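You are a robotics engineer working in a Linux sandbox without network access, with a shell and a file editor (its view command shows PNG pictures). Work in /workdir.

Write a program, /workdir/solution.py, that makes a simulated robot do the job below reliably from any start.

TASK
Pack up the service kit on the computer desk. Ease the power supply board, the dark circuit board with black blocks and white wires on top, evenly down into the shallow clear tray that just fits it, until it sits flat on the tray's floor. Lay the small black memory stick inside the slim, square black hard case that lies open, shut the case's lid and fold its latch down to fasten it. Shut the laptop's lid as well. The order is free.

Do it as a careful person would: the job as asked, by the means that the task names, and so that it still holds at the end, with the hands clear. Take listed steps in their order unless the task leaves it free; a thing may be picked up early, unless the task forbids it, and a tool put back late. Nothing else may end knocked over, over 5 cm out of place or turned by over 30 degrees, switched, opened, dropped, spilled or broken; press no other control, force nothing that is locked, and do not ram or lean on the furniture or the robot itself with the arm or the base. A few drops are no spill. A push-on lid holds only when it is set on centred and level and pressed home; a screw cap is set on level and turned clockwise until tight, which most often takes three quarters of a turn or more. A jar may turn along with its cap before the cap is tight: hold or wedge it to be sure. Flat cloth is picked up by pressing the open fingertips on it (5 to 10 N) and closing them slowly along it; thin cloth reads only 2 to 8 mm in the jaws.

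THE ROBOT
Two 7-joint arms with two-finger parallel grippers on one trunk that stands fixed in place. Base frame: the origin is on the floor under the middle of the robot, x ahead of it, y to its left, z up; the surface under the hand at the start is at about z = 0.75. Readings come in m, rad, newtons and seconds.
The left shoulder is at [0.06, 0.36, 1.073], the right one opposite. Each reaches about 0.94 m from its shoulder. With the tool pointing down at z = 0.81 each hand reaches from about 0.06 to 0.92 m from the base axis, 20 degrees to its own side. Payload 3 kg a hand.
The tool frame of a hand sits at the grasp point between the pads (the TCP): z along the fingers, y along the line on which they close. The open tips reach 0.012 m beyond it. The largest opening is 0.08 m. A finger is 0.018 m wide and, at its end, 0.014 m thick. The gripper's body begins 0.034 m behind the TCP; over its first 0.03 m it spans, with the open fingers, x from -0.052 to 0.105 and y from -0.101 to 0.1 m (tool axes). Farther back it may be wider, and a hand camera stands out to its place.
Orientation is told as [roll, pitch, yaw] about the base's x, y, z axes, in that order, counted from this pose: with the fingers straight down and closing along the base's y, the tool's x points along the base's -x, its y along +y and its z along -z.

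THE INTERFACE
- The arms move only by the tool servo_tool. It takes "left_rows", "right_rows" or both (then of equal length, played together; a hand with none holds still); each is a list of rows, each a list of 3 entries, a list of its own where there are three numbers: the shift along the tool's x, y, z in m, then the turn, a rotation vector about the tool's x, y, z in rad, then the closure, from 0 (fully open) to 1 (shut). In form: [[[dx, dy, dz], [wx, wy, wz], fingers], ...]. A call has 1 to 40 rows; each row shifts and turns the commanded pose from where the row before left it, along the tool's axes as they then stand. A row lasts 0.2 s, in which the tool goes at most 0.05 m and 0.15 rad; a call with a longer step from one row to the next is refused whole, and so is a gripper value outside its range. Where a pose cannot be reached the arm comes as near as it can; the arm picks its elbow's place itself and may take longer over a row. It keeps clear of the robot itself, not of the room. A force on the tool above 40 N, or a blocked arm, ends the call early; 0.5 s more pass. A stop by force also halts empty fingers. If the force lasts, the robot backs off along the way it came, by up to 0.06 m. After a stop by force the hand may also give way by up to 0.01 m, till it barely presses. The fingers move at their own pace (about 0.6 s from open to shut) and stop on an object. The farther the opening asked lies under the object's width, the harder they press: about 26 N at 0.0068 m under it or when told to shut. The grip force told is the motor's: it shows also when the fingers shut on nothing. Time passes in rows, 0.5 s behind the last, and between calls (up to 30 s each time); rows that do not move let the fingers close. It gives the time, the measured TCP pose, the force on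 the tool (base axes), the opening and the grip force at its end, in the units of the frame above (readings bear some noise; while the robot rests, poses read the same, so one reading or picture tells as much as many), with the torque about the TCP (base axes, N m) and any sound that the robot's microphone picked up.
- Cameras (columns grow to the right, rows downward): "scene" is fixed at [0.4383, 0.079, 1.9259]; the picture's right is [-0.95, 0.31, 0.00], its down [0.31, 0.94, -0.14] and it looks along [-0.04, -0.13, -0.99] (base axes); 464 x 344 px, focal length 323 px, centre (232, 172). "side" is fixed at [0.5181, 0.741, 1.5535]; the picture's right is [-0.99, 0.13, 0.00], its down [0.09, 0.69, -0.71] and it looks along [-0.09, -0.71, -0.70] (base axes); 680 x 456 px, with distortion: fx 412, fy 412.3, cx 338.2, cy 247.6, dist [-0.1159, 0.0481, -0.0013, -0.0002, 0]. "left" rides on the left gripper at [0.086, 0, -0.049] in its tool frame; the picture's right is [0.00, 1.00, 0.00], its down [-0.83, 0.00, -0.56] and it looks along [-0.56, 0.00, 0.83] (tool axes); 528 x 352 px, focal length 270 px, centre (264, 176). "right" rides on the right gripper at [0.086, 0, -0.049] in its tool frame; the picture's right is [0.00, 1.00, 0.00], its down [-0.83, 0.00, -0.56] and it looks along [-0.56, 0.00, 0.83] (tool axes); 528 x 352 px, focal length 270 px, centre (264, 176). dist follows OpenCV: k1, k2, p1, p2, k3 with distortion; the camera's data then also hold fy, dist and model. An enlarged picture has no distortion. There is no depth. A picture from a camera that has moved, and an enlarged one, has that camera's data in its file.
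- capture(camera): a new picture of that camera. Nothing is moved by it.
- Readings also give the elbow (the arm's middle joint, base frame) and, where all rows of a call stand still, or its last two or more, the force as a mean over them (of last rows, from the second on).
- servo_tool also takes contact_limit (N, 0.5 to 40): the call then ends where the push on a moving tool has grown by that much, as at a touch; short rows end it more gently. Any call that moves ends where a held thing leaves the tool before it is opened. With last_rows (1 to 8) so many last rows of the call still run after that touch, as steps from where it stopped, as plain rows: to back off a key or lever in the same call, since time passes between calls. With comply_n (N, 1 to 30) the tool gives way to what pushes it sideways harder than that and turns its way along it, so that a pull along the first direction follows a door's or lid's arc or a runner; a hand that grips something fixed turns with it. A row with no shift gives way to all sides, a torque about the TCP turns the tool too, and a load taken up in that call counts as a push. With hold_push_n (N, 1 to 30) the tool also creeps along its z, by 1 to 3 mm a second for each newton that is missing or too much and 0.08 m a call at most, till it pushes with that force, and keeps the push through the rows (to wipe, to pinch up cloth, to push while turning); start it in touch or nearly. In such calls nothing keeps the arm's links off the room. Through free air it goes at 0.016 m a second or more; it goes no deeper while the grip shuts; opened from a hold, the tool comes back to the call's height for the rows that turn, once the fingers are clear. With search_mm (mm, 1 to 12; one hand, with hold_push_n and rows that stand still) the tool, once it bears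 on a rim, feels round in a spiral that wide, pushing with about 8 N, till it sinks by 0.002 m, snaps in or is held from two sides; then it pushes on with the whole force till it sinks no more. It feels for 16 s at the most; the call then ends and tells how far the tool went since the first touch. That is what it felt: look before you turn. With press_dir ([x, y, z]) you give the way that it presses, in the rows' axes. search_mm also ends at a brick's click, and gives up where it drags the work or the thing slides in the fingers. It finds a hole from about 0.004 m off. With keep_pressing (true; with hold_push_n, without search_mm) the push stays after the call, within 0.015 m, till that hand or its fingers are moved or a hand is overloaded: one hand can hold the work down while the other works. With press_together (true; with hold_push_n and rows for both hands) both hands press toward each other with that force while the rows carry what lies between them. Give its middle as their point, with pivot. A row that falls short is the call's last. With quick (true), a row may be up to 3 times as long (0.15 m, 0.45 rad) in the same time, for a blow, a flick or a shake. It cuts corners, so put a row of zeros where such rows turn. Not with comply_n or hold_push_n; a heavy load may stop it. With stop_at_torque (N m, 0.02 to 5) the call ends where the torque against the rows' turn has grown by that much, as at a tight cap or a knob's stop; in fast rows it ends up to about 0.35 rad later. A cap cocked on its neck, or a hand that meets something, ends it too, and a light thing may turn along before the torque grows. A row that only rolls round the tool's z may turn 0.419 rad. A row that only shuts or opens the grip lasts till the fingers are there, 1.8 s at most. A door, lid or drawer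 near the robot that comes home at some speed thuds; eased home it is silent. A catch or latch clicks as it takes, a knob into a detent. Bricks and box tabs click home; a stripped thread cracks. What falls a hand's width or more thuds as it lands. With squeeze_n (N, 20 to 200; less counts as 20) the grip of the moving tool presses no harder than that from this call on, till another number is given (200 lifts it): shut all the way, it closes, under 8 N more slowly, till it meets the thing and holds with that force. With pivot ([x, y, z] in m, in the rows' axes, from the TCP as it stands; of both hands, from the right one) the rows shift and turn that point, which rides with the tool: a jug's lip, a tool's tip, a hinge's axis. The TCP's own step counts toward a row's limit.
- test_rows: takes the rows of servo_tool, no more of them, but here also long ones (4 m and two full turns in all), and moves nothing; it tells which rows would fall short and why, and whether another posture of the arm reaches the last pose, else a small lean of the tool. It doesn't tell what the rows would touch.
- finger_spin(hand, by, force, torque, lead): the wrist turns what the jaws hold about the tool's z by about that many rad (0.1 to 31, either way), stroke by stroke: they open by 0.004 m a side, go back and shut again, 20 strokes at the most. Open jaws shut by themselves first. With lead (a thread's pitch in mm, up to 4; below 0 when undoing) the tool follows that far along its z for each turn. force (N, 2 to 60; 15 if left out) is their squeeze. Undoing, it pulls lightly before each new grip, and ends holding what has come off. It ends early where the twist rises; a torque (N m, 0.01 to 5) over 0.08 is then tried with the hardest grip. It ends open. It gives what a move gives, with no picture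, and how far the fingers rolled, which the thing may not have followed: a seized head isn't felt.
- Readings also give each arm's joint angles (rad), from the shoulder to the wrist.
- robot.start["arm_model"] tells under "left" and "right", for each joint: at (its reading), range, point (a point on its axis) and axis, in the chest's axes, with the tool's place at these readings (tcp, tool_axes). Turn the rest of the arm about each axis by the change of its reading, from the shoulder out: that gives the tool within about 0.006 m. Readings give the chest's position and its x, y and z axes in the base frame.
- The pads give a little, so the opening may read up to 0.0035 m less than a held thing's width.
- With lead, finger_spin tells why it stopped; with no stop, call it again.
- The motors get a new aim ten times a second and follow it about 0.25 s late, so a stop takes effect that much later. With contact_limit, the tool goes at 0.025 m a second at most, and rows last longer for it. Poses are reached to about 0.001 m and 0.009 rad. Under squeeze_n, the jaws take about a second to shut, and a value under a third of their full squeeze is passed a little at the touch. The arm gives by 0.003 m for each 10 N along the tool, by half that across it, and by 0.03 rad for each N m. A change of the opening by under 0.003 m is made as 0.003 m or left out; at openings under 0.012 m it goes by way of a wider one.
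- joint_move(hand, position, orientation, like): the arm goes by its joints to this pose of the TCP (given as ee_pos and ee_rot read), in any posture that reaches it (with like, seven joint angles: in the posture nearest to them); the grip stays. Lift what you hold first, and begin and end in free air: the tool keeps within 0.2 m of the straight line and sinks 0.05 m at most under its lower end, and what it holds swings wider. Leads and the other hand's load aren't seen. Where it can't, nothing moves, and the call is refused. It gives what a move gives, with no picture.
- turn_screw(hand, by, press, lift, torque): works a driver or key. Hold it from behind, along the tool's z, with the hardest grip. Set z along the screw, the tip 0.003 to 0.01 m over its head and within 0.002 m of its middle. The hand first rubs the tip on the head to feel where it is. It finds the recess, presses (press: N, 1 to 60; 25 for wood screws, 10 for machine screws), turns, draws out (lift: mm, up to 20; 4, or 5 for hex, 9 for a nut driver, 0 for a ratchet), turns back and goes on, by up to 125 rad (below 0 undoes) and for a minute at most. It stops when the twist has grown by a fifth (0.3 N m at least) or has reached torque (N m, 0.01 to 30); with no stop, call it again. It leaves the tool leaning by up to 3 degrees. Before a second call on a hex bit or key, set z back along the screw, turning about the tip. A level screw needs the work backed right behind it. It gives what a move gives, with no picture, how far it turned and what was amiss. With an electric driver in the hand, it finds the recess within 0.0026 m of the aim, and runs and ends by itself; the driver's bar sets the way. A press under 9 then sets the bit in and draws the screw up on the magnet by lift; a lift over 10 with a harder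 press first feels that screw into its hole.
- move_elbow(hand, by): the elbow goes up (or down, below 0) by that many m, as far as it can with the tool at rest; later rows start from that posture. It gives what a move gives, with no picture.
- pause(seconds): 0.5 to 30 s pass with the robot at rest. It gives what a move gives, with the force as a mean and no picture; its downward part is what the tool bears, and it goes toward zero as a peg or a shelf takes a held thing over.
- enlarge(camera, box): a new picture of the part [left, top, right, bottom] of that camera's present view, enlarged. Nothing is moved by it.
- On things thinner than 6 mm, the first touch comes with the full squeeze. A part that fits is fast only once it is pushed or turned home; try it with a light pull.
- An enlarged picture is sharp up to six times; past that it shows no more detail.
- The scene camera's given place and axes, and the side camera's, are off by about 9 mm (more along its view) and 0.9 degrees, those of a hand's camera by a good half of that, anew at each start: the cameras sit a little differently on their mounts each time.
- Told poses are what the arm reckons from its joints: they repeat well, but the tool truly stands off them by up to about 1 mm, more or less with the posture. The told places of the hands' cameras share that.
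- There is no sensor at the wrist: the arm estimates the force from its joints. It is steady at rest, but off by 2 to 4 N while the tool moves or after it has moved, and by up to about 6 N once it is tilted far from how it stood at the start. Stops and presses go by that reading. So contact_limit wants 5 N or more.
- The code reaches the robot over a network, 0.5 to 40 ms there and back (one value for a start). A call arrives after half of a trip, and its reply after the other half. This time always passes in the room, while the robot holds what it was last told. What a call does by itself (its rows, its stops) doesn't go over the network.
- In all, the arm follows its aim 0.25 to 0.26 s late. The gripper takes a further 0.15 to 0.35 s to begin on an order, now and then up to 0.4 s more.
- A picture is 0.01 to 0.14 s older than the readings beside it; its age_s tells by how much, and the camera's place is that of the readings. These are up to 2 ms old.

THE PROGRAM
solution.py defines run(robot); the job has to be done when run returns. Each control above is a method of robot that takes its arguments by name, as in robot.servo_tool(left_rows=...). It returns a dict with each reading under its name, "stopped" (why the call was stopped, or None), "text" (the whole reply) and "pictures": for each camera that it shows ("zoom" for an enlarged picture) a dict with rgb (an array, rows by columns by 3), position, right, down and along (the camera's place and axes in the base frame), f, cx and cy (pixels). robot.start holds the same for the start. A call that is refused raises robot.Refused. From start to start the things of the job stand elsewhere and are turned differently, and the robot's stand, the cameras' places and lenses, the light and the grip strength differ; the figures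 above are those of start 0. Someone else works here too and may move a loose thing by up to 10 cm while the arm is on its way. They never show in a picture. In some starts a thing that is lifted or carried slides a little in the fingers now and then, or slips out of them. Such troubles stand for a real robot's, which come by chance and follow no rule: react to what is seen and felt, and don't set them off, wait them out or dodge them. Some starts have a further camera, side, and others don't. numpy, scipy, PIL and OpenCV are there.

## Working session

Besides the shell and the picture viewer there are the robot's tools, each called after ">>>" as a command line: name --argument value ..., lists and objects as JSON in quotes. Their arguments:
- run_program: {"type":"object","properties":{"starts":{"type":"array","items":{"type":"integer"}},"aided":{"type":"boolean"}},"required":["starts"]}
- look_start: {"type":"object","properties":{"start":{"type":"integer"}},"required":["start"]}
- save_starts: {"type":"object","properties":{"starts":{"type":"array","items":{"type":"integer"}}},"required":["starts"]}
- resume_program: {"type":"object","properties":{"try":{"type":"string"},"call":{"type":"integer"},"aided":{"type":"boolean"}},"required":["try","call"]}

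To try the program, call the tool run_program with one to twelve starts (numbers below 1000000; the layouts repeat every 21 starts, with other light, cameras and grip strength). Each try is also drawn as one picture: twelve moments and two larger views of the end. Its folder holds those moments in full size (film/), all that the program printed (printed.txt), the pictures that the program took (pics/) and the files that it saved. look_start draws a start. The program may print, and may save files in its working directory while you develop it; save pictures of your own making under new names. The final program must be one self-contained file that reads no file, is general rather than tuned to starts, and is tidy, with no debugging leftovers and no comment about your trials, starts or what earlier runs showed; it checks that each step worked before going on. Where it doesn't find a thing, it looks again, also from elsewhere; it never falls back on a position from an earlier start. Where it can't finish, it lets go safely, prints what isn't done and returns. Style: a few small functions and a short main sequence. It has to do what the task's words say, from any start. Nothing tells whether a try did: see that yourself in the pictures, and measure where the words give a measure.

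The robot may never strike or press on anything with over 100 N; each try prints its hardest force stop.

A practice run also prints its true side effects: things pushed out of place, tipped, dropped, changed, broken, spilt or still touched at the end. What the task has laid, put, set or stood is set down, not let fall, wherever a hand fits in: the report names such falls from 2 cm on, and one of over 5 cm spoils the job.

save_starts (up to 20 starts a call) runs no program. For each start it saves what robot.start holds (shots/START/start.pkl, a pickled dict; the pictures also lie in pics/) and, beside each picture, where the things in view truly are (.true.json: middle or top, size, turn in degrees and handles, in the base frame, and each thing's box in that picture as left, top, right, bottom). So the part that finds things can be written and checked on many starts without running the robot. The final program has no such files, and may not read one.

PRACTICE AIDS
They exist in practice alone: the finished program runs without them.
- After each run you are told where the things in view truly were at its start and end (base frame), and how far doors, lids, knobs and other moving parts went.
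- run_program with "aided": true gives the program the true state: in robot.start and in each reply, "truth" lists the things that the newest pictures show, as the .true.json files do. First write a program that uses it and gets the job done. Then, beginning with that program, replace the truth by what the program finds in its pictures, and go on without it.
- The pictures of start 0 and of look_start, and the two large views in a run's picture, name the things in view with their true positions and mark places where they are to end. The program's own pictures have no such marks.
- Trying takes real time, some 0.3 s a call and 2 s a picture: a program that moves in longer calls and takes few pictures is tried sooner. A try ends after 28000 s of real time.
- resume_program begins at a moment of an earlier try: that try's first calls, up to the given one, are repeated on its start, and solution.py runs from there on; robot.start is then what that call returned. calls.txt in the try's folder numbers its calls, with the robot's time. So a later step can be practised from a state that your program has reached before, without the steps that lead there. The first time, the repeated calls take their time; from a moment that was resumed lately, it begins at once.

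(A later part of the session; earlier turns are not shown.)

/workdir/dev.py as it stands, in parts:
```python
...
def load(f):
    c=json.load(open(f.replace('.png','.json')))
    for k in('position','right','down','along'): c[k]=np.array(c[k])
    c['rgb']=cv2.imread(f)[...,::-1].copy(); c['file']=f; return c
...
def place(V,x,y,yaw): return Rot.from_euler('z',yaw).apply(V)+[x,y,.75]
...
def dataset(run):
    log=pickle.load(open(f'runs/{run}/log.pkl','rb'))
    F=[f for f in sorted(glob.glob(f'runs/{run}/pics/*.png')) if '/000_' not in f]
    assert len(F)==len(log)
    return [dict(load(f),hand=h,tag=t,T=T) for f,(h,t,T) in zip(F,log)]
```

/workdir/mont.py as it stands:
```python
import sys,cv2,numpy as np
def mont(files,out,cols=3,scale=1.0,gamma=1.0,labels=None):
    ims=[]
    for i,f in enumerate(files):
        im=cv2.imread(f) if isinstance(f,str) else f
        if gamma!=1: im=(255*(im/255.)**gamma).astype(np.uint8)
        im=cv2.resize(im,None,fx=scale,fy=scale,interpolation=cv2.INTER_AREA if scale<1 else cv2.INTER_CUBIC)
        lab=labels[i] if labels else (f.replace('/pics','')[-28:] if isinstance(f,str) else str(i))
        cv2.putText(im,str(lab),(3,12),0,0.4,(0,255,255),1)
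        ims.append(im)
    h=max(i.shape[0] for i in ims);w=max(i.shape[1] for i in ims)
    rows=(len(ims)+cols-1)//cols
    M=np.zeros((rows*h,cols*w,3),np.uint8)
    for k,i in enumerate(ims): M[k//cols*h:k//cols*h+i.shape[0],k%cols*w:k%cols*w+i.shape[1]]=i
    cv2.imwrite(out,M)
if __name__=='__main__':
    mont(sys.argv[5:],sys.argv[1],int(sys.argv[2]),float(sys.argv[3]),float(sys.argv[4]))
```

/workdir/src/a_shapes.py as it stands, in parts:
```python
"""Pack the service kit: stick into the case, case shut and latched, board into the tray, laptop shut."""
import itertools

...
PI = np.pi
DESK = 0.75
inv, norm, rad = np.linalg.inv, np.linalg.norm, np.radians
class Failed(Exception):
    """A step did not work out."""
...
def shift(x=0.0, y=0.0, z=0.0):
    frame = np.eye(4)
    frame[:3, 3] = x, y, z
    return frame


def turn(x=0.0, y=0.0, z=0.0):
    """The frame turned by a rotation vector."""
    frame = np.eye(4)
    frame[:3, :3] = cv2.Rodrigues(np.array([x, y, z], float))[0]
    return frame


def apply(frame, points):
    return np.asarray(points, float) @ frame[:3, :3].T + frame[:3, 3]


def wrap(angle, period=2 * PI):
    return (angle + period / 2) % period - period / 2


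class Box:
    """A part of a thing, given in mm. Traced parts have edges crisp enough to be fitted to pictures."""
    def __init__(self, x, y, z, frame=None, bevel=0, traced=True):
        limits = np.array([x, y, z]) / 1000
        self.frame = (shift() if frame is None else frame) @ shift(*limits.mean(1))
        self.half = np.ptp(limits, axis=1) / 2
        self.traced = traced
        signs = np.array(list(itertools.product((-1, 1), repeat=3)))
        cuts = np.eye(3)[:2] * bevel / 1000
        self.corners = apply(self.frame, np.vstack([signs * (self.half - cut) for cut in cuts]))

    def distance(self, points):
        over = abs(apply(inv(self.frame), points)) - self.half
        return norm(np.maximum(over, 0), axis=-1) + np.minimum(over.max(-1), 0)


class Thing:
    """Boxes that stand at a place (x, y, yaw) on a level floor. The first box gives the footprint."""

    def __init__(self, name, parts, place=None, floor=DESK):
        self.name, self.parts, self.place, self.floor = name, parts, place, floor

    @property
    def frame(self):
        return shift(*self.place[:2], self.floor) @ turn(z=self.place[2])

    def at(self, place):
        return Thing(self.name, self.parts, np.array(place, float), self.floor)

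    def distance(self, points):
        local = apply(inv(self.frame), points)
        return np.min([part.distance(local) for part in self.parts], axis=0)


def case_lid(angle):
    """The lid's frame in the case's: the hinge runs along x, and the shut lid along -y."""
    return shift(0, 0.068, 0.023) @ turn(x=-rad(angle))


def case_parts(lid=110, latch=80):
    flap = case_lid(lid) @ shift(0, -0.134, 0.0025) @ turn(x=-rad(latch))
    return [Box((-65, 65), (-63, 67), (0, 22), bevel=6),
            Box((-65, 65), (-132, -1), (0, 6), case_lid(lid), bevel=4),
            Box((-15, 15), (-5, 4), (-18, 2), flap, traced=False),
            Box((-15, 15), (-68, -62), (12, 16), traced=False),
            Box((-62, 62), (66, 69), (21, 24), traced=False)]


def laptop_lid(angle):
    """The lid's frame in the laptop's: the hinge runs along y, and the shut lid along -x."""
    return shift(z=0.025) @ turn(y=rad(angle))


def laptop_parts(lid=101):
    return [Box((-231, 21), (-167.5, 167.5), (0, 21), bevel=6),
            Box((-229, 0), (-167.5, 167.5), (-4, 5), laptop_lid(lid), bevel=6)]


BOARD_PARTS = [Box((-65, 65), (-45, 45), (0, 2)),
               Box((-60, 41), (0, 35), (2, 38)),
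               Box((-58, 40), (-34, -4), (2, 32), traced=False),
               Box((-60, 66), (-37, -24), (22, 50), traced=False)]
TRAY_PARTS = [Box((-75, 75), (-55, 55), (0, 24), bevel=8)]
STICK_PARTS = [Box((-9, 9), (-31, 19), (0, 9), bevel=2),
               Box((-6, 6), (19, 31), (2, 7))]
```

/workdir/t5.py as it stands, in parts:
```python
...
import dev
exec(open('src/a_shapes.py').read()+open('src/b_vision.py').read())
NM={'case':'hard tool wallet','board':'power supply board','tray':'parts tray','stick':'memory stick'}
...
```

View /workdir/v/a.png

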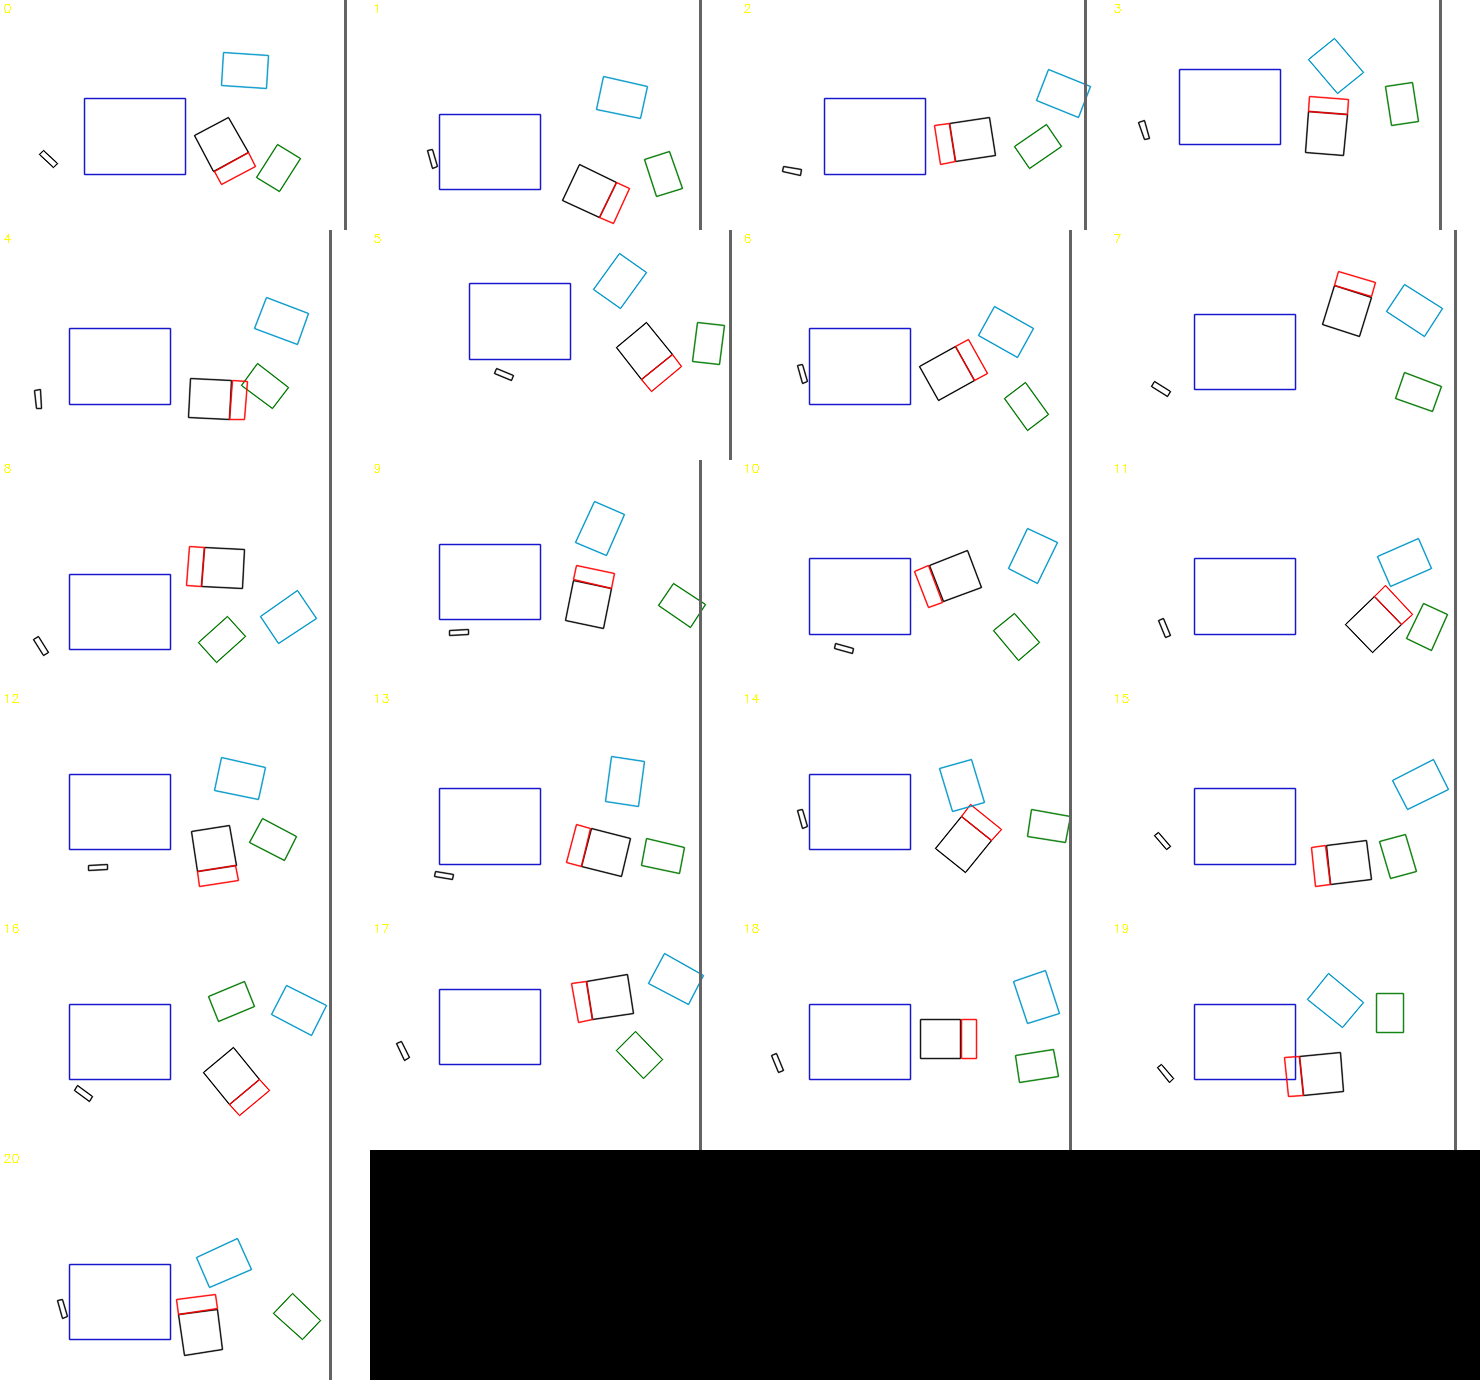

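```bash
cd /workdir && python3 -c "
import dev
D=dev.dataset('007_start1')
print([(i,c['hand'][0],c['tag'][:6]) for i,c in enumerate(D)])
dev.mont([D[i]['file'] for i in (0,1,3,5,6,7,9,13,17)],'v/a.png',3,1,.6)"
```

```text
[(0, 'l', 'first'), (1, 'l', 'survey'), (2, 'l', 'memory'), (3, 'l', 'survey'), (4, 'l', 'memory'), (5, 'l', 'survey'), (6, 'l', 'memory'), (7, 'l', 'survey'), (8, 'l', 'memory'), (9, 'r', 'survey'), (10, 'r', 'power '), (11, 'r', 'parts '), (12, 'r', 'hard t'), (13, 'r', 'survey'), (14, 'r', 'power '), (15, 'r', 'parts '), (16, 'r', 'hard t'), (17, 'r', 'survey'), (18, 'r', 'power '), (19, 'r', 'parts '), (20, 'r', 'hard t'), (21, 'r', 'survey'), (22, 'r', 'power '), (23, 'r', 'parts '), (24, 'r', 'hard t')]
```

View /workdir/v/a.png

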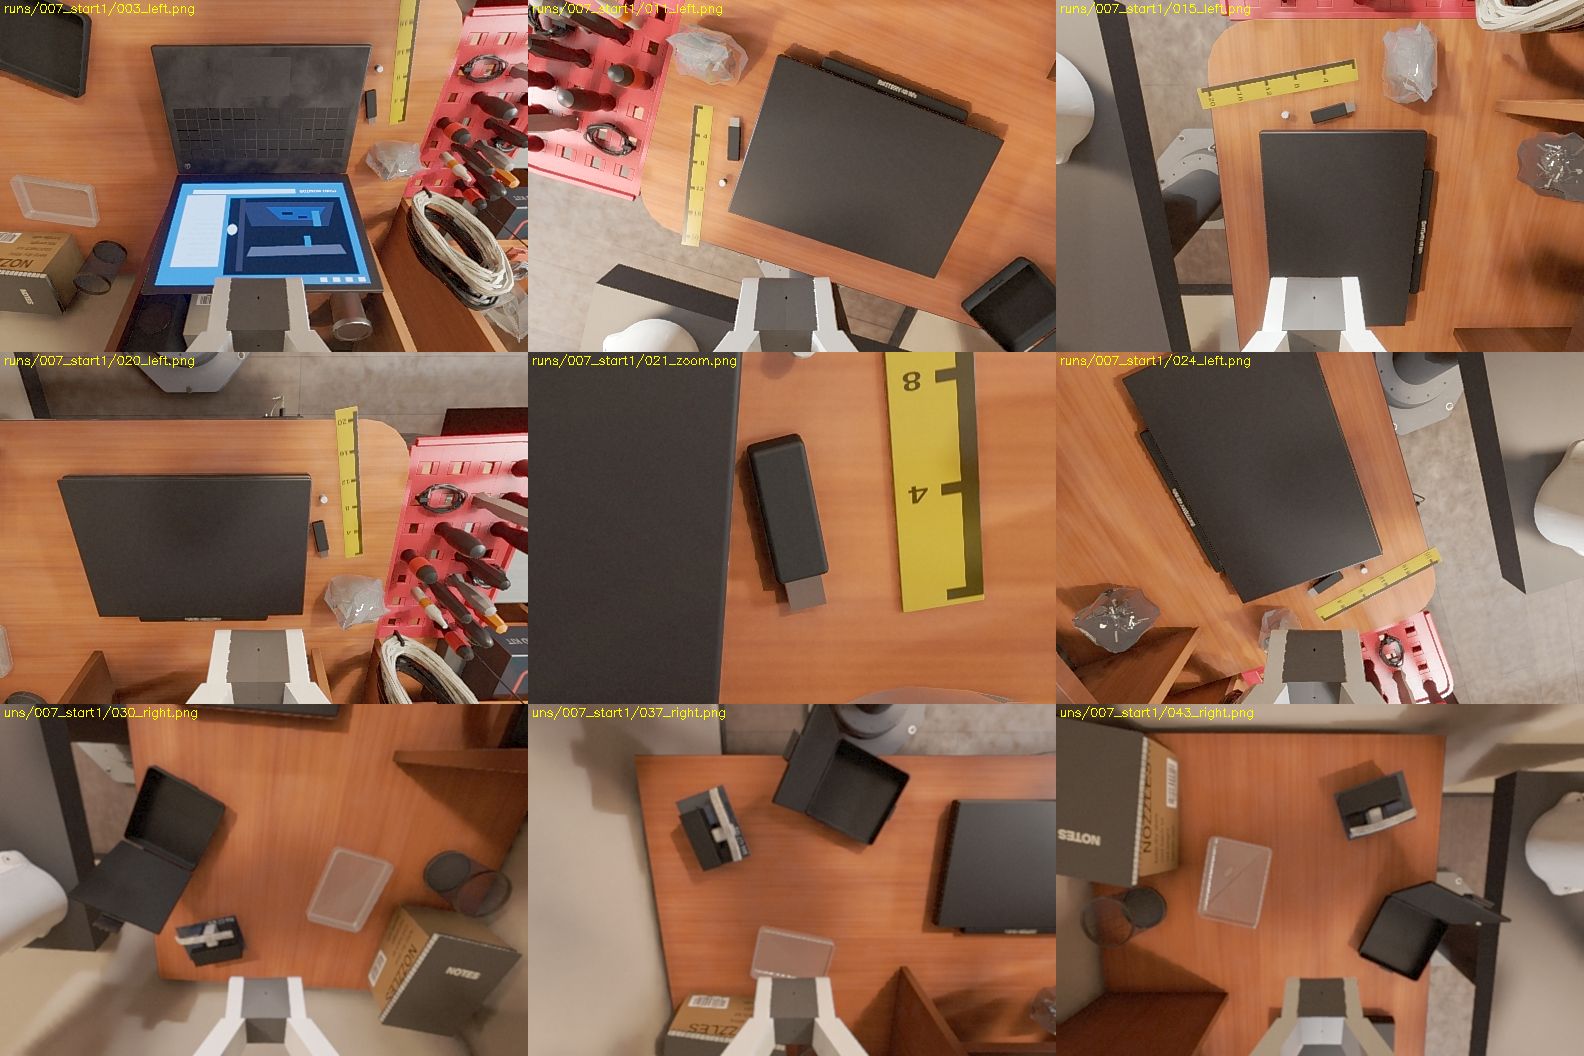

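```bash
cd /workdir && python3 - <<'E'
s=open('src/a_shapes.py').read()
s=s[:s.index('def case_lid')]+'''def case_lid(angle):
    """The lid's frame in the case's: the hinge runs along x, and the shut lid along -y."""
    return shift(0, 0.068, 0.023) @ turn(x=-rad(angle))


def case_parts(lid=110, latch=80):
    flap = case_lid(lid) @ shift(0, -0.134, 0.0025) @ turn(x=-rad(latch))
    return [Box((-64.5, 64.5), (-62.5, 68), (0, 20), bevel=6),
            Box((-64, 64), (-130.5, -1), (1, 6.5), case_lid(lid), bevel=4),
            Box((-15, 15), (-5, 4), (-18, 2), flap, traced=False),
            Box((-15, 15), (-68, -62), (12, 16), traced=False),
            Box((-62, 62), (66, 69), (21, 24), traced=False)]


def laptop_lid(angle):
    """The lid's frame in the laptop's: the hinge runs along y, and the shut lid along -x."""
    return shift(z=0.025) @ turn(y=rad(angle))


def laptop_parts(lid=101):
    return [Box((-229, 2), (-167.5, 167.5), (6, 20), bevel=6),
            Box((-227, 0), (-167, 167), (-3, 4), laptop_lid(lid), bevel=6, traced=not lid),
            Box((0, 21), (-115, 115), (0, 24), traced=False)]


BOARD_PARTS = [Box((-65, 65), (-45, 45), (0, 2)),
               Box((-59, 40), (1, 35), (2, 39)),
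               Box((-58, 40), (-34, -4), (2, 32), traced=False),
               Box((-60, 66), (-37, -24), (22, 50), traced=False)]
TRAY_PARTS = [Box((-75.5, 75.5), (-55.5, 55.5), (2, 23), bevel=8)]
STICK_PARTS = [Box((-8.5, 8.5), (-30.5, 18), (1, 9), bevel=2),
               Box((-6.5, 6.5), (18, 31), (3, 7))]
# What the hands keep clear of, in the frame of the laptop, which has its own place on the desk.
SURROUNDINGS = [Box(*limits, traced=False) for limits in (
    ((-1000, 600), (-900, -720), (-700, 1500)),     # wall
    ((100, 500), (-215, 330), (0, 600)),            # hutch
    ((40, 200), (-90, 150), (540, 600)),            # paper hanging over the hutch
    ((165, 330), (-675, -460), (0, 125)),           # carton
    ((210, 295), (-432, -348), (0, 100)),           # pen pot
    ((-68, -6), (204, 292), (0, 94)),               # bag
    ((-199, -189), (183, 193), (0, 14)),            # small cap
    ((20, 90), (265, 375), (0, 260)),               # cable hanks
    ((-107, -8), (323, 400), (0, 92)),              # tool rack, row by row
    ((-155, 0), (367, 400), (0, 75)),
    ((-200, 0), (411, 500), (0, 100)),
    ((-250, 0), (455, 500), (0, 130)))]
'''
open('src/a_shapes.py','w').write(s)
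E
cat > src/c_motion.py <<'E'


# ---------------------------------------------------------------- moving

DOWN = np.diag([-1.0, 1, -1, 1])
HAND_RODS = [((0, -80, -58), (0, 80, -58), 25), ((0, -92, -46), (0, 92, -46), 12),      # body
             ((0, -78, -90), (0, 78, -90), 28), ((0, -55, -130), (0, 55, -130), 35),
             ((-30, 0, -70), (84, 0, -62), 28), ((0, 0, -150), (0, 0, -230), 58)]       # camera, wrist


def tool(x=0.0, y=0.0, z=0.0, yaw=0.0, lean_x=0.0, lean_y=0.0):
    """A pose with the fingers down, turned by yaw and then leant about a level axis."""
    return shift(x, y, z) @ turn(lean_x, lean_y) @ turn(z=yaw) @ DOWN


def rotation(frame):
    return Rotation.from_matrix(frame[:3, :3]).as_rotvec()


def steps(poses, length, angle):
    """The way through the poses, cut into steps of at most that length and angle."""
    way = [poses[0]]
    for start, end in zip(poses, poses[1:]):
        offset, twist = (end - start)[:3, 3], rotation(inv(start) @ end)
        count = int(max(norm(offset) / length, norm(twist) / angle)) + 1
        way += [shift(*offset * part) @ start @ turn(*twist * part) for part in np.arange(1, count + 1) / count]
    return way


@functools.lru_cache
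def hand_balls(opening):
    """Balls (x, y, z, radius) that fill the hand, in the tool's frame."""
    fingers = [((x, side * (opening * 500 + tip), 9), (x, side * (opening * 500 + root), -30), 3.5)
               for x in (-6, 0, 6) for side in (-1, 1) for tip, root in ((3, 3), (11, 23))]
    return np.array([[*point, radius] for start, end, radius in HAND_RODS + fingers
                     for point in np.linspace(start, end, 2 + int(norm(np.subtract(end, start)) / (4 + radius / 2)))]
                    ) / 1000


class Arm:
    def __init__(self, robot, name):
        self.robot, self.name, self.reply = robot, name, robot.start
        self.side = 1 if name == "left" else -1
        self.shoulder = np.array([0.06, 0.36 * self.side, 1.073])
        self.mount = np.zeros(6)        # how the camera sits off its told place: shift, then turn
        self.opening = 0.0
        self.load = self.hold = self.source = None      # the held thing, its frame in the tool's, where it was taken

    def read(self, key):
        return self.reply[f"{self.name}_{key}"]

    @property
    def pose(self):
        return shift(*self.read("ee_pos")) @ turn(*Rotation.from_euler("xyz", self.read("ee_rot")).as_rotvec()) @ DOWN

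    def coordinates(self, pose):
        """The arguments of tool() for a pose, with the yaw that lies within the wrist's range."""
        up = -pose[:3, 2]
        lean = np.array([-up[1], up[0]]) / np.sinc(np.arccos(min(up[2], 1)) / PI)
        level = turn(*-lean) @ pose @ DOWN
        middle = np.arctan2(*(pose[:3, 3] - self.shoulder)[1::-1]) - self.side * PI / 4
        return np.array([*pose[:3, 3], middle + wrap(np.arctan2(level[1, 0], level[0, 0]) - middle), *lean])

    def rows(self, poses, length, angle):
        way = steps([self.pose, *poses], length, angle)
        changes = [inv(start) @ end for start, end in zip(way, way[1:])]
        return [[change[:3, 3].tolist(), rotation(change).tolist(), 1 - self.opening / 0.08] for change in changes]

    def reaches(self, poses):
        reply = self.robot.test_rows(**{f"{self.name}_rows": self.rows(poses, 1.0, 1.5)})
        return not reply.get(f"{self.name} hand would fall short")

    def servo(self, poses, step, **options):
        """Plays the way through the poses and tells why it stopped early, if it did."""
        rows = self.rows(poses, step, min(0.14, 0.04 + 3 * step))
        for first in range(0, len(rows), 40):
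            self.reply = self.robot.servo_tool(**{f"{self.name}_rows": rows[first:first + 40]}, **options)
            if self.load and self.read("width") < self.load.width / 3:
                lost, self.load = self.load, None
                raise Failed(f"the {lost.name} slipped out of the fingers")
            if self.reply["stopped"]:
                return self.reply["stopped"]

    def move(self, *poses, step=0.04, **options):
        stopped = self.servo(poses, step, **options)
        if stopped or norm((self.pose - poses[-1])[:3, 3]) > 0.008:
            raise Failed(f"the {self.name} hand did not arrive ({stopped})")

    def touch(self, pose, force=6):
        """Feels its way down to just past the pose; returns how far above it something was met."""
        stopped = self.servo([shift(z=0.006) @ pose], 0.004, contact_limit=force)
        if not stopped:
            self.servo([shift(z=-0.008) @ pose], 0.0012, contact_limit=force)
        return (self.pose - pose)[2, 3]

    def grip(self, opening, **options):
        self.opening = opening
        self.reply = self.robot.servo_tool(**{f"{self.name}_rows": [[[0] * 3, [0] * 3, 1 - opening / 0.08]] * 3},
                                           **options)

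    def clearance(self, poses, obstacles, opening):
        """The least gap that hand, forearm and load leave to the obstacles on the way through the poses."""
        balls = hand_balls(opening)
        if self.load:
            part = self.load.parts[0]
            spots = part.half * list(itertools.product(*[np.linspace(-1, 1, 5)] * 2, [-1]))
            balls = np.vstack([balls, np.c_[apply(self.hold @ part.frame, spots), np.zeros(len(spots))]])
        way = steps(poses, 0.025, 0.25)
        wrists = np.array([apply(pose, [0, 0, -0.21]) for pose in way])
        back = self.shoulder + [0, 0, 0.1] - wrists
        forearms = wrists[:, None] + (back / norm(back, axis=1, keepdims=True))[:, None] * [[0.09], [0.16], [0.24]]
        points = np.hstack([[apply(pose, balls[:, :3]) for pose in way], forearms])
        radii = np.r_[balls[:, 3], [0.06] * 3]
        return min(((thing.distance(points) - radii).min() for thing in obstacles), default=1.0)

    def route(self, goal, obstacles):
        """The lowest way to the goal, up, across and down, that keeps clear; it swings wide where it must."""
        start, end = self.coordinates(self.pose), self.coordinates(goal)
        wanted = min(0.012 if self.load else 0.025,
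                     *(self.clearance([pose], obstacles, self.opening) - 0.002 for pose in (self.pose, goal)))
        best = -1.0, None
        for rise, aside in itertools.product((0, 0.02, 0.05, 0.1, 0.15, 0.22), ((0, 0), (-0.05, 0), (0, 0.06), (-0.07, 0.09))):
            across = np.linspace(start, end, 4) + [*aside, 0, 0, 0, 0]
            across[:, 2] = height = max(start[2], end[2]) + rise
            way = [tool(*place) for place in ([*start[:2], height, *start[3:]], *across,
                                              [*end[:2], height, *end[3:]], end)]
            best = max(best, (self.clearance([self.pose, *way], obstacles, self.opening), way), key=lambda pair: pair[0])
            if best[0] >= wanted:
                break
        if best[0] < min(wanted, 0.003):
            raise Failed(f"the {self.name} hand has no free way")
        return best[1]

    def travel(self, goal, obstacles):
        self.move(*self.route(goal, obstacles), step=0.02 if self.load else 0.04)

    def choose(self, options, obstacles, least=0.002):
        """Of options (cost, opening, poses), the cheapest and roomiest that the arm reaches, else None."""
        ranked = []
        for cost, opening, poses in options:
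            if max(norm(apply(pose, [0, 0, -0.21]) - self.shoulder) for pose in poses) < 0.785:
                gap = self.clearance(poses, obstacles, opening)
                twist = abs(self.coordinates(poses[0]) - self.coordinates(self.pose))[3]
                if gap > least:
                    ranked.append((cost + 0.3 * twist + 0.03 / min(gap, 0.03), opening, poses))
        for _, opening, poses in sorted(ranked, key=lambda option: option[0])[:12]:
            with contextlib.suppress(Failed):
                if self.reaches(self.route(poses[0], obstacles) + poses[1:]):
                    return opening, poses
E
sed -i 's/^import itertools/import contextlib\nimport functools\nimport itertools/' src/a_shapes.py; grep -n "fall short" -r runs/00[1-6]*/printed.txt | head -3 | cut -c1-700; python3 -V; ls runs | head -30; tail -5 runs/007_start0/calls.txt | cut -c1-200
```

```text
runs/006_start5/printed.txt:49:{'stopped': None, 'text': 'left hand would fall short: row 3, 4 (row 3: the arm is stretched; short by 0.157 m and 0.0 rad; no clear posture reaches the last pose from here)', 'left hand would fall short': 'row 3, 4 (row 3: the arm is stretched; short by 0.157 m and 0.0 rad; no clear posture reaches the last pose from here)', 'truth': [{'name': 'power supply board', 'centre': [0.622, -0.578, 0.774], 'size': [0.13, 0.09, 0.048], 'yaw': 173.0, 'tilt': 0, 'foot_top_z': [0.75, 0.798]}, {'name': 'parts tray', 'top': [0.83, -0.284, 0.754], 'size': [0.144, 0.104], 'yaw': 145.0}, {'name': 'memory stick', 'centre': [0.519, 0.103, 0.754], 'size': [0.018, 0.062, 0.009], '
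runs/006_start5/printed.txt:50:left hand would fall short: row 5, 6 (row 5: joint 7 at its end (1 is at the shoulder); short by 0.001 m and 0.454 rad; another posture of the arm reaches the last pose)
Python 3.13.15
003_start8
004_start8
005_start8
006_start5
007_start0
007_start1
007_start14
007_start16
007_start17
007_start19
007_start2
007_start3
007_start4
007_start5
007_start7
007_start9
43 46.0 s servo_tool
44 46.0 s capture
45 46.0 s enlarge
46 46.0 s enlarge
47 46.0 s enlarge
```

```bash
cd /workdir && python3 - <<'E'
s=open('src/a_shapes.py').read()
a=s.index('class Thing');b=s.index('def case_lid')
s=s[:a]+'''@dataclasses.dataclass(eq=False)
class Thing:
    """Boxes that stand at a place (x, y, yaw) on a level floor. The first box gives the footprint."""
    name: str
    parts: list
    width: float = 0.0          # between the fingers
    spot: tuple = (0, 0, 0)     # where a fingertip can press on it to slide it
    place: np.ndarray = None
    floor: float = DESK

    @property
    def frame(self):
        return shift(*self.place[:2], self.floor) @ turn(z=self.place[2])

    def at(self, place, **changes):
        return dataclasses.replace(self, place=np.array(place, float), **changes)

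    def distance(self, points):
        local = apply(inv(self.frame), points)
        return np.min([part.distance(local) for part in self.parts], axis=0, initial=1.0)


'''+s[b:]
s=s.replace('import functools','import dataclasses\nimport functools')
s=s.replace('''        self.corners = apply(self.frame, np.vstack([signs * (self.half - cut) for cut in cuts]))
''','''        self.corners = apply(self.frame, np.vstack([signs * (self.half - cut) for cut in cuts]))
        self.grid = apply(self.frame, self.half * list(itertools.product(*[np.linspace(-1, 1, 5)] * 2, (-1, 1))))
''')
open('src/a_shapes.py','w').write(s)
s=open('src/c_motion.py').read()
s=s.replace('''    def __init__(self, robot, name):
        self.robot, self.name, self.reply = robot, name, robot.start
''','''    def __init__(self, robot, name, things):
        self.robot, self.name, self.things, self.reply = robot, name, things, robot.start
''')
s=s[:s.index('    def clearance')]+'''    def obstacles(self, *without):
        return [thing for thing in self.things if thing.place is not None and thing not in (self.load, *without)]

    def clearance(self, poses, opening, obstacles):
        """The least gap that hand, forearm and load leave to the obstacles on the way through the poses."""
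        balls = hand_balls(opening)
        if self.load:
            balls = np.vstack([balls, np.pad(apply(self.hold, self.load.parts[0].grid), ((0, 0), (0, 1)))])
        way = steps(poses, 0.025, 0.25)
        wrists = np.array([apply(pose, WRIST) for pose in way])
        back = self.shoulder + [0, 0, 0.1] - wrists
        forearms = wrists[:, None] + (back / norm(back, axis=1, keepdims=True))[:, None] * [[0.09], [0.16], [0.24]]
        points = np.hstack([[apply(pose, balls[:, :3]) for pose in way], forearms])
        radii = np.r_[balls[:, 3], [0.06] * 3]
        return min(((thing.distance(points) - radii).min() for thing in obstacles), default=1.0)

    def route(self, goal):
        """The lowest way to the goal, up, across and down, that keeps clear; it swings wide where it must."""
        def gap(poses):
            return self.clearance(poses, self.opening, self.obstacles())

        start, end = self.coordinates(self.pose), self.coordinates(goal)
        wanted = min(0.012 if self.load else 0.025, gap([self.pose]) - 0.002, gap([goal]) - 0.002)
        tried = {}
        for rise, aside in itertools.product((0, 0.02, 0.05, 0.1, 0.15, 0.22), DETOURS):
            across = np.array([start, *np.linspace(start, end, 4) + [*aside, 0, 0, 0, 0], end])
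            across[:, 2] = max(start[2], end[2]) + rise
            way = [tool(*place) for place in (start, *across, end)]
            tried[gap(way)] = way[1:]
            if max(tried) >= wanted:
                break
        if max(tried) < min(wanted, 0.003):
            raise Failed(f"the {self.name} hand has no free way")
        return tried[max(tried)]

    def travel(self, goal):
        self.move(*self.route(goal), step=0.02 if self.load else 0.04)

    def rank(self, thing, options, obstacles):
        """The options that leave the hand room, the cheapest and roomiest first.

        An option is (cost, opening, poses in the thing's frame). Its first two poses also clear the thing's lid."""
        lid = thing.at(thing.place, parts=[part for part in thing.parts if part.corners[:, 2].max() > 0.06])
        ranked = []
        for cost, opening, local in options:
            poses = [thing.frame @ pose for pose in local]
            if max(norm(apply(pose, WRIST) - self.shoulder) for pose in poses) < REACH:
                gap = min(self.clearance(poses, opening, obstacles), self.clearance(poses[:2], opening, [lid]))
                twist = abs(self.coordinates(poses[0]) - self.coordinates(self.pose))[3]
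                if gap > 0.003:
                    ranked.append((cost + 0.3 * twist + 0.03 / min(gap, 0.03), opening, local))
        return sorted(ranked, key=lambda option: option[0])

    def choose(self, thing, options):
        """The opening and poses of the best option that the arm can carry out, or None."""
        for _, opening, local in self.rank(thing, options, self.obstacles(thing))[:12]:
            poses = [thing.frame @ pose for pose in local]
            with contextlib.suppress(Failed):
                if self.reaches(self.route(poses[0]) + poses[1:]):
                    return opening, local
'''
s=s.replace('''

def tool(''','''WRIST, REACH = (0, 0, -0.21), 0.785
DETOURS = (0, 0), (-0.05, 0), (0, 0.06), (-0.07, 0.09)


def tool(''',1)
open('src/c_motion.py','w').write(s)
E
cat > src/d_desk.py <<'E'


class Desk:
    def __init__(self, robot):
        self.robot = robot
        self.laptop = Thing("laptop", laptop_parts())
        self.case = Thing("case", case_parts())
        self.tray = Thing("tray", TRAY_PARTS, spot=(0, 0, 0.004))
        self.board = Thing("board", BOARD_PARTS, width=0.07, spot=(-0.009, 0.012, 0.038))
        self.stick = Thing("stick", STICK_PARTS, width=0.018, spot=(0, -0.005, 0.009))
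        self.surroundings = Thing("surroundings", SURROUNDINGS)
        self.things = [self.laptop, self.case, self.tray, self.board, self.stick, self.surroundings]
        self.arms = self.left, self.right = [Arm(robot, name, self.things) for name in ("left", "right")]
        self.done = set()
E
cat > src/e_steps.py <<'E'


# ---------------------------------------------------------------- handling

LEANS = [(0, 0)] + [(lean * np.cos(way), lean * np.sin(way)) for lean in (0.25, 0.5) for way in np.arange(4) * PI / 2]
QUARTERS = np.arange(4) * PI / 2


def descent(pose, height):
    return [shift(z=height) @ pose, pose]


def park(arm):
    home = tool(0.3, 0.37 * arm.side, 1.17)
    if norm((arm.pose - home)[:3, 3]) > 0.01:
        arm.travel(home)


def approach(desk, arm, thing, options):
    """Goes to the start of the best option, looks at the thing once more, and returns the option's poses."""
    park(desk.right if arm is desk.left else desk.left)
    for _ in range(3):
        choice = arm.choose(thing, options)
        if not choice:
            raise Failed(f"the hand has no room at the {thing.name}")
        arm.travel(thing.frame @ choice[1][0])
        if desk.confirm(arm, thing) < 0.003:
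            if not arm.load:
                arm.grip(choice[0])
            return [thing.frame @ pose for pose in choice[1]]
    raise Failed(f"the {thing.name} does not stay where it was seen")


def make_room(desk, arm, thing, options):
    """If no option leaves the hand room, slides the thing a little way under a fingertip to where one does."""
    if arm.choose(thing, options):
        return
    others, shifts = arm.obstacles(thing), {}
    for length, way in itertools.product((0.012, 0.02, 0.03, 0.04), np.arange(8) * PI / 4):
        offset = length * np.array([np.cos(way), np.sin(way), 0])
        moved = thing.at(thing.place + offset)
        if all(other.distance(apply(moved.frame, thing.parts[0].grid)).min() > 0 for other in others):
            shifts.update({cost + 250 * length: offset for cost, _, _ in arm.rank(moved, options, others)})
    if not shifts:
        raise Failed(f"the hand has no room at the {thing.name}")
    slide = shift(*shifts[min(shifts)] @ thing.frame[:3, :3])
    presses = [(norm(lean), shift(z=0.012) @ tool(*thing.spot, yaw, *lean)) for yaw in QUARTERS for lean in LEANS[:5]]
    above, start, end = approach(desk, arm, thing, [(4 * lean, 0, [*descent(pose, 0.1), slide @ pose])
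                                                    for lean, pose in presses])
    arm.move(above, shift(z=0.02) @ start)
    if abs(arm.touch(start)) < 0.004:
        arm.servo([shift(*shifts[min(shifts)]) @ arm.pose], 0.003, hold_push_n=6)
    arm.rise(0.1)
    desk.confirm(arm, thing)


def pick(desk, arm, thing, options):
    above, grasp = approach(desk, arm, thing, options)
    arm.move(above, shift(z=0.04) @ grasp)
    arm.move(grasp, step=0.004, contact_limit=6)
    arm.grip(0, squeeze_n=40)
    if abs(arm.read("width") - thing.width) > 0.005:
        raise Failed(f"the fingers missed the {thing.name}")
    arm.load, arm.hold, arm.source = thing, inv(grasp) @ thing.frame, grasp
    arm.rise(0.015)


def put(arm, pose):
    """Lowers the load till it bears, and lets go of it if it stands as low as it should."""
    arm.move(shift(z=(arm.pose - pose)[2, 3]) @ pose, shift(z=0.028) @ pose, step=0.015)
    if abs(arm.touch(pose)) > 0.005:
        raise Failed(f"the {arm.load.name} did not come to rest where it should")
    let_go(arm)


def let_go(arm):
    thing, arm.load = arm.load, None
    frame = arm.pose @ arm.hold
    thing.place = np.array([*frame[:2, 3], np.arctan2(frame[1, 0], frame[0, 0])])
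    arm.grip(thing.width + 0.01)
    arm.rise(0.1)


# ---------------------------------------------------------------- the steps

def shut_laptop(desk):
    laptop, arm = desk.laptop, desk.left
    sweep = laptop.at(laptop.place, parts=[laptop_parts(angle)[1] for angle in range(0, 101, 5)])
    if any(sweep.distance(apply(desk.case.frame, part.grid)).min() < 0.005 for part in desk.case.parts):
        raise Failed("the case's lid stands in the way of the laptop's")
    arcs = [[tool(*apply(laptop_lid(angle), [-0.192 - 0.0003 * angle, y, 0.022]), lean_y=-0.45)
             for angle in np.linspace(104, 4, 11)] for y in (0, 0.05, 0.1)]
    above, hook, *arc = approach(desk, arm, laptop, [(arc[0][1, 3], 0, [shift(z=0.045) @ arc[0], *arc]) for arc in arcs])
    arm.move(above, hook, contact_limit=8)
    arm.move(*arc, step=0.012)
    gap = arm.touch(shift(z=DESK + 0.0435 - arc[-1][2, 3]) @ arc[-1], force=8)
    arm.rise(0.15)
    if abs(gap) > 0.004:
        raise Failed("the laptop's lid does not lie on its base")
    laptop.parts = laptop_parts(0)


def stow_stick(desk):
    stick, case = desk.stick, desk.case
    grasps = [(0.015 / (opening - 0.018), opening, descent(tool(0, y, 0.0145, yaw), 0.1))
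              for opening in (0.04, 0.032, 0.026) for y in (-0.004, 0.006) for yaw in QUARTERS[1::2]]
    places = [(20 * abs(y), 0.028, descent(tool(0, y, 0.0175, yaw), 0.035))
              for y in (0, -0.01, -0.02) for yaw in np.arange(12) * PI / 6]
    relays = [(abs(y), 0.028, descent(tool(-0.268, y, 0.0145, yaw), 0.045)) for y in (0, 0.06) for yaw in (0, PI)]
    for _ in range(2):
        arm = desk.right if desk.right.choose(stick, grasps) else desk.left
        make_room(desk, arm, stick, grasps)
        direct = arm is desk.right or arm.choose(case, places)
        pick(desk, arm, stick, grasps)
        put(arm, approach(desk, arm, *((case, places) if direct else (desk.laptop, relays)))[-1])
        desk.confirm(arm, stick)
        if direct:
            return
    raise Failed("neither hand can take the stick to the case")


def shut_case(desk):
    case, arm = desk.case, desk.right
    options = []
    for x, yaw, lean in itertools.product((-0.04, 0.04), QUARTERS, LEANS):
        arc = [tool(*apply(case_lid(angle), [x, -0.11 - 0.0002 * angle, 0.022]), yaw, *lean)
               for angle in np.linspace(118, 5, 8)]
        options.append((4 * norm(lean), 0, [arc[0] @ shift(z=-0.05), *arc]))
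    above, behind, *arc = approach(desk, arm, case, options)
    arm.move(above, behind, contact_limit=6)
    arm.move(*arc, step=0.012)
    gap = arm.touch(shift(z=DESK + 0.0425 - arc[-1][2, 3]) @ arc[-1])
    arm.rise(0.1)
    if abs(gap) > 0.004:
        raise Failed("the case's lid does not lie on its rim")
    case.parts = case_parts(0)


def fasten_latch(desk):
    case, arm = desk.case, desk.right
    options = [(cost, 0, [tool(0, y - half, z, yaw) for y, z in ((-0.079, 0.12), (-0.079, 0.05), (-0.079, 0.017), (-0.072, 0.017))])
               for yaw, half, cost in zip(QUARTERS, (0.014, 0.007) * 2, (0, -1) * 2)]
    above, over, *stroke = approach(desk, arm, case, options)
    arm.move(above, over)
    arm.move(*stroke, stroke[0], step=0.003)
    arm.rise(0.1)
    case.parts = case_parts(0, 0)
    desk.confirm(arm, case)


def seat_board(desk):
    board, tray, arm = desk.board, desk.tray, desk.right
    grasps = [(0, 0.08, descent(tool(-0.009, 0, 0.032, yaw), 0.1)) for yaw in (0, PI)]

    def places(grasp):
        return [(0, 0.08, descent(shift(z=0.004) @ turn(z=yaw) @ grasp, 0.035)) for yaw in (0, PI)]

    make_room(desk, arm, tray, places(grasps[0][2][1]))
    make_room(desk, arm, board, grasps)
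    pick(desk, arm, board, grasps)
    put(arm, approach(desk, arm, tray, places(inv(arm.hold)))[-1])
    desk.confirm(arm, board)


def recover(desk):
    """Sets down whatever is held, frees the hands and looks over the desk anew."""
    for arm in desk.arms:
        with contextlib.suppress(Failed):
            if arm.load:
                arm.travel(shift(z=0.03) @ arm.source)
                arm.touch(arm.source)
                let_go(arm)
        if arm.pose[2, 3] < DESK + 0.1:
            arm.grip(min(0.08, arm.read("width") + 0.008))
            arm.rise(0.1)


STEPS = {shut_laptop: None, stow_stick: None, shut_case: stow_stick, seat_board: None, fasten_latch: shut_case}


def run(robot):
    desk = Desk(robot)
    for _ in range(6):
        desk.survey()
        for step, needed in STEPS.items():
            if step not in desk.done and needed in (None, *desk.done):
                try:
                    step(desk)
                    desk.done.add(step)
                except Failed as trouble:
                    print(f"{step.__name__}: {trouble}")
                    recover(desk)
                    desk.survey()
        if len(desk.done) == len(STEPS):
            break
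    for arm in desk.arms:
        park(arm)
    for step in STEPS.keys() - desk.done:
        print("Not done:", step.__name__.replace("_", " the "))
E
python3 - <<'E'
s=open('/workdir/src/c_motion.py').read()
s=s.replace('''    def touch(self''','''    def rise(self, height):
        self.servo([shift(z=height) @ self.pose], 0.008 if self.load else 0.025)

    def touch(self''')
open('/workdir/src/c_motion.py','w').write(s)
E
cat > src/x_log.py <<'E'


# ======== development harness
import pickle, sys, time, traceback
NM={'case':'hard tool wallet','board':'power supply board','tray':'parts tray','stick':'memory stick','laptop':'laptop lid','lid':'hard tool wallet lid','latch':'hard tool wallet latch'}
class Spy:
    def __init__(s,r): s.r=r;s.start=r.start;s.Refused=r.Refused;s.T={};s.log=[];s.note('start',{},r.start)
    def note(s,n,k,o):
        for t in o.get('truth') or []:
            if t['name'] in NM.values(): s.T[t['name']]=t
        f=sys._getframe(2);st=[]
        while f and f.f_code.co_name!='run': st.append(f.f_code.co_name);f=f.f_back
        s.log.append(dict(call=n,args=k,stack=st[::-1],T=dict(s.T),seen=[t['name'] for t in o.get('truth') or []],o={a:b for a,b in o.items() if a not in('pictures','truth')}))
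    def __getattr__(s,n):
        def f(**k):
            o=getattr(s.r,n)(**k);s.note(n,k,o);return o
        return f
def tplace(T,n):
    if n=='laptop': return np.array([*T['laptop lid']['pivot'][:2],0.])
    t=T[NM[n]];return np.array([*(t.get('centre') or t['top'])[:2],rad(t['yaw'])])
_run=run;_print=print
def print(*a,**k): SPY.log.append(dict(call='print',text=' '.join(map(str,a))));_print(*a,**k)
def say(*a): SPY.log.append(dict(call='say',text=' '.join(map(str,a))))
def run(robot):
    global SPY;SPY=Spy(robot)
    try: _run(SPY)
    except Exception: print(traceback.format_exc()[-900:])
    SPY.capture(camera='scene');pickle.dump(SPY.log,open('log.pkl','wb'))
E
cat > src/x_aided.py <<'E'
def _survey(self):
    for arm in self.arms: arm.opening=0;park(arm)
    self.robot.capture(camera='scene')
    for t in self.things[:5]: t.place=tplace(self.robot.T,t.name)
    for t in (self.stick,self.board): t.floor=self.robot.T[NM[t.name]]['foot_top_z'][0]
    self.surroundings.place=self.laptop.place
def _confirm(self,arm,t):
    self.robot.capture(camera=arm.name);p=tplace(self.robot.T,t.name);d=norm((p-t.place)[:2]);t.place[:]=p
    if d>.003: say('moved',t.name,round(d,3))
    return d
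Desk.survey=_survey;Desk.confirm=_confirm
E
cat > build.sh <<'E'
#!/bin/bash
cd /workdir/src; cat a_shapes.py b_vision.py c_motion.py d_desk.py e_steps.py "$@" > ../solution.py; python3 -m pyflakes ../solution.py 2>/dev/null | grep -v "redefinition\|imported but" | head; python3 -c "exec(open('/workdir/solution.py').read())"; wc -l ../solution.py
E
chmod +x build.sh; ./build.sh x_log.py x_aided.py
cat > show.py <<'E'
import pickle,sys,numpy as np
NM={'case':'hard tool wallet','board':'power supply board','tray':'parts tray','stick':'memory stick'}
def st(T,n):
    t=T.get(NM[n]);return t and (*(t.get('centre') or t['top']),t['yaw'],t.get('tilt',0))
if __name__=='__main__':
  L=pickle.load(open(f'runs/{sys.argv[1]}/log.pkl','rb'));pat=sys.argv[2] if len(sys.argv)>2 else '';prev={};k=-1
  for e in L:
    if e['call'] in('print','say'): print('   >>',e['text']);continue
    k+=1;o=e['o'];T=e['T'];cur={n:st(T,n) for n in NM};cur.update({n[-9:]:T[n]['now'] for n in T if 'now' in T[n]})
    if cur['tray']: cur['tray']=cur['tray'][:2]+cur['tray'][3:4]
    ch={n:v for n,v in cur.items() if prev.get(n)!=v};prev=cur;s='/'.join(x for x in e['stack'] if x not in('servo','f'))
    if pat not in s or (e['call']=='test_rows' and 'short:' not in o['text']) or (e['call']=='enlarge'): continue
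    h='left' if 'left_rows' in e['args'] else 'right'
    x=''
    if e['call']=='servo_tool': x=f"{h[0]} {o[h+'_ee_pos']} y{o[h+'_ee_rot'][2]:.2f} F{o[h+'_ft_force']} w{o[h+'_width']} {(o['stopped'] or '')[:22]} "+' '.join(f'{a}:{b}' for a,b in o.items() if not a.startswith(('left','right','chest')) and a not in('t','stopped','text'))
    elif e['call']=='test_rows': x=o['text'][:90]
    else: x=e['call']
    print(k,o.get('t',''),s[-28:],x.replace(', ',' '),str(ch or '').replace(', ',' '))
E
```

```text
714 ../solution.py
```

>>> run_program --starts '[0]' --aided true

```text
start 0: the program ran to its end; ended at 117 s after 82 calls; force stops 0; side effects: none; picture: runs/008_start0/film.png
truly, at the start (base frame, m): power supply board middle [0.439, -0.379, 0.774], turned 148.0 degrees; parts tray top [0.764, -0.266, 0.754], turned 86.0 degrees; memory stick middle [0.47, 0.388, 0.754], turned 137.0 degrees; hard tool wallet middle [0.519, -0.187, 0.761], turned 119.0 degrees; hard tool wallet lid middle [0.437, -0.233, 0.834], turned to 110.0 degrees (shut 0.0, open 110.0); hard tool wallet latch middle [0.413, -0.246, 0.905], turned to 80.0 degrees (shut 0.0, open 80.0); laptop lid middle [0.67, 0.1, 0.887], turned to 101.0 degrees (shut 0.0, open 125.0)
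truly, at the end (base frame, m): power supply board middle [0.746, -0.266, 0.778], turned 86.0 degrees; parts tray top [0.746, -0.266, 0.754], turned 86.0 degrees; memory stick middle [0.514, -0.19, 0.758], turned -61.0 degrees; hard tool wallet middle [0.518, -0.188, 0.761], turned 119.0 degrees; hard tool wallet lid middle [0.516, -0.189, 0.776], turned to -0.0 degrees (shut 0.0, open 110.0); hard tool wallet latch middle [0.578, -0.154, 0.768], turned to 0.1 degrees (shut 0.0, open 80.0); laptop lid middle [0.67, 0.1, 0.887], turned to 101.0 degrees (shut 0.0, open 125.0); red screwdriver middle [0.415, 0.57, 0.747], turned -90.0 degrees; yellow ruler middle [0.445, 0.328, 0.751], turned -80.0 degrees; grey screwdriver middle [0.463, 0.526, 0.732], turned -30.0 degrees; small white cap middle [0.455, 0.288, 0.757], turned -90.0 degrees; long red screwdriver middle [0.462, 0.57, 0.734], turned -60.0 degrees
truly, parts that move: hard tool wallet lid turns from 0 (shut) to 110 (open) degrees: 110 at the start, -0 to 110 on the way, -0 at the end; hard tool wallet latch turns from 0 (shut) to 80 (open) degrees: 80 at the start, 0.1 to 80 on the way, 0.1 at the end; laptop lid turns from 0 (shut) to 125 (open) degrees: 101 at the start, 101 to 101 on the way, 101 at the end; laptop power button slides from 0 (shut) to 2 (open) mm: -0 at the start, -0 to -0 on the way, -0 at the end
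shut_laptop: the hand has no room at the laptop
shut_laptop: the hand has no room at the laptop
shut_laptop: the hand has no room at the laptop
shut_laptop: the hand has no room at the laptop
shut_laptop: the hand has no room at the laptop
shut_laptop: the hand has no room at the laptop
Not done: shut the laptop
```

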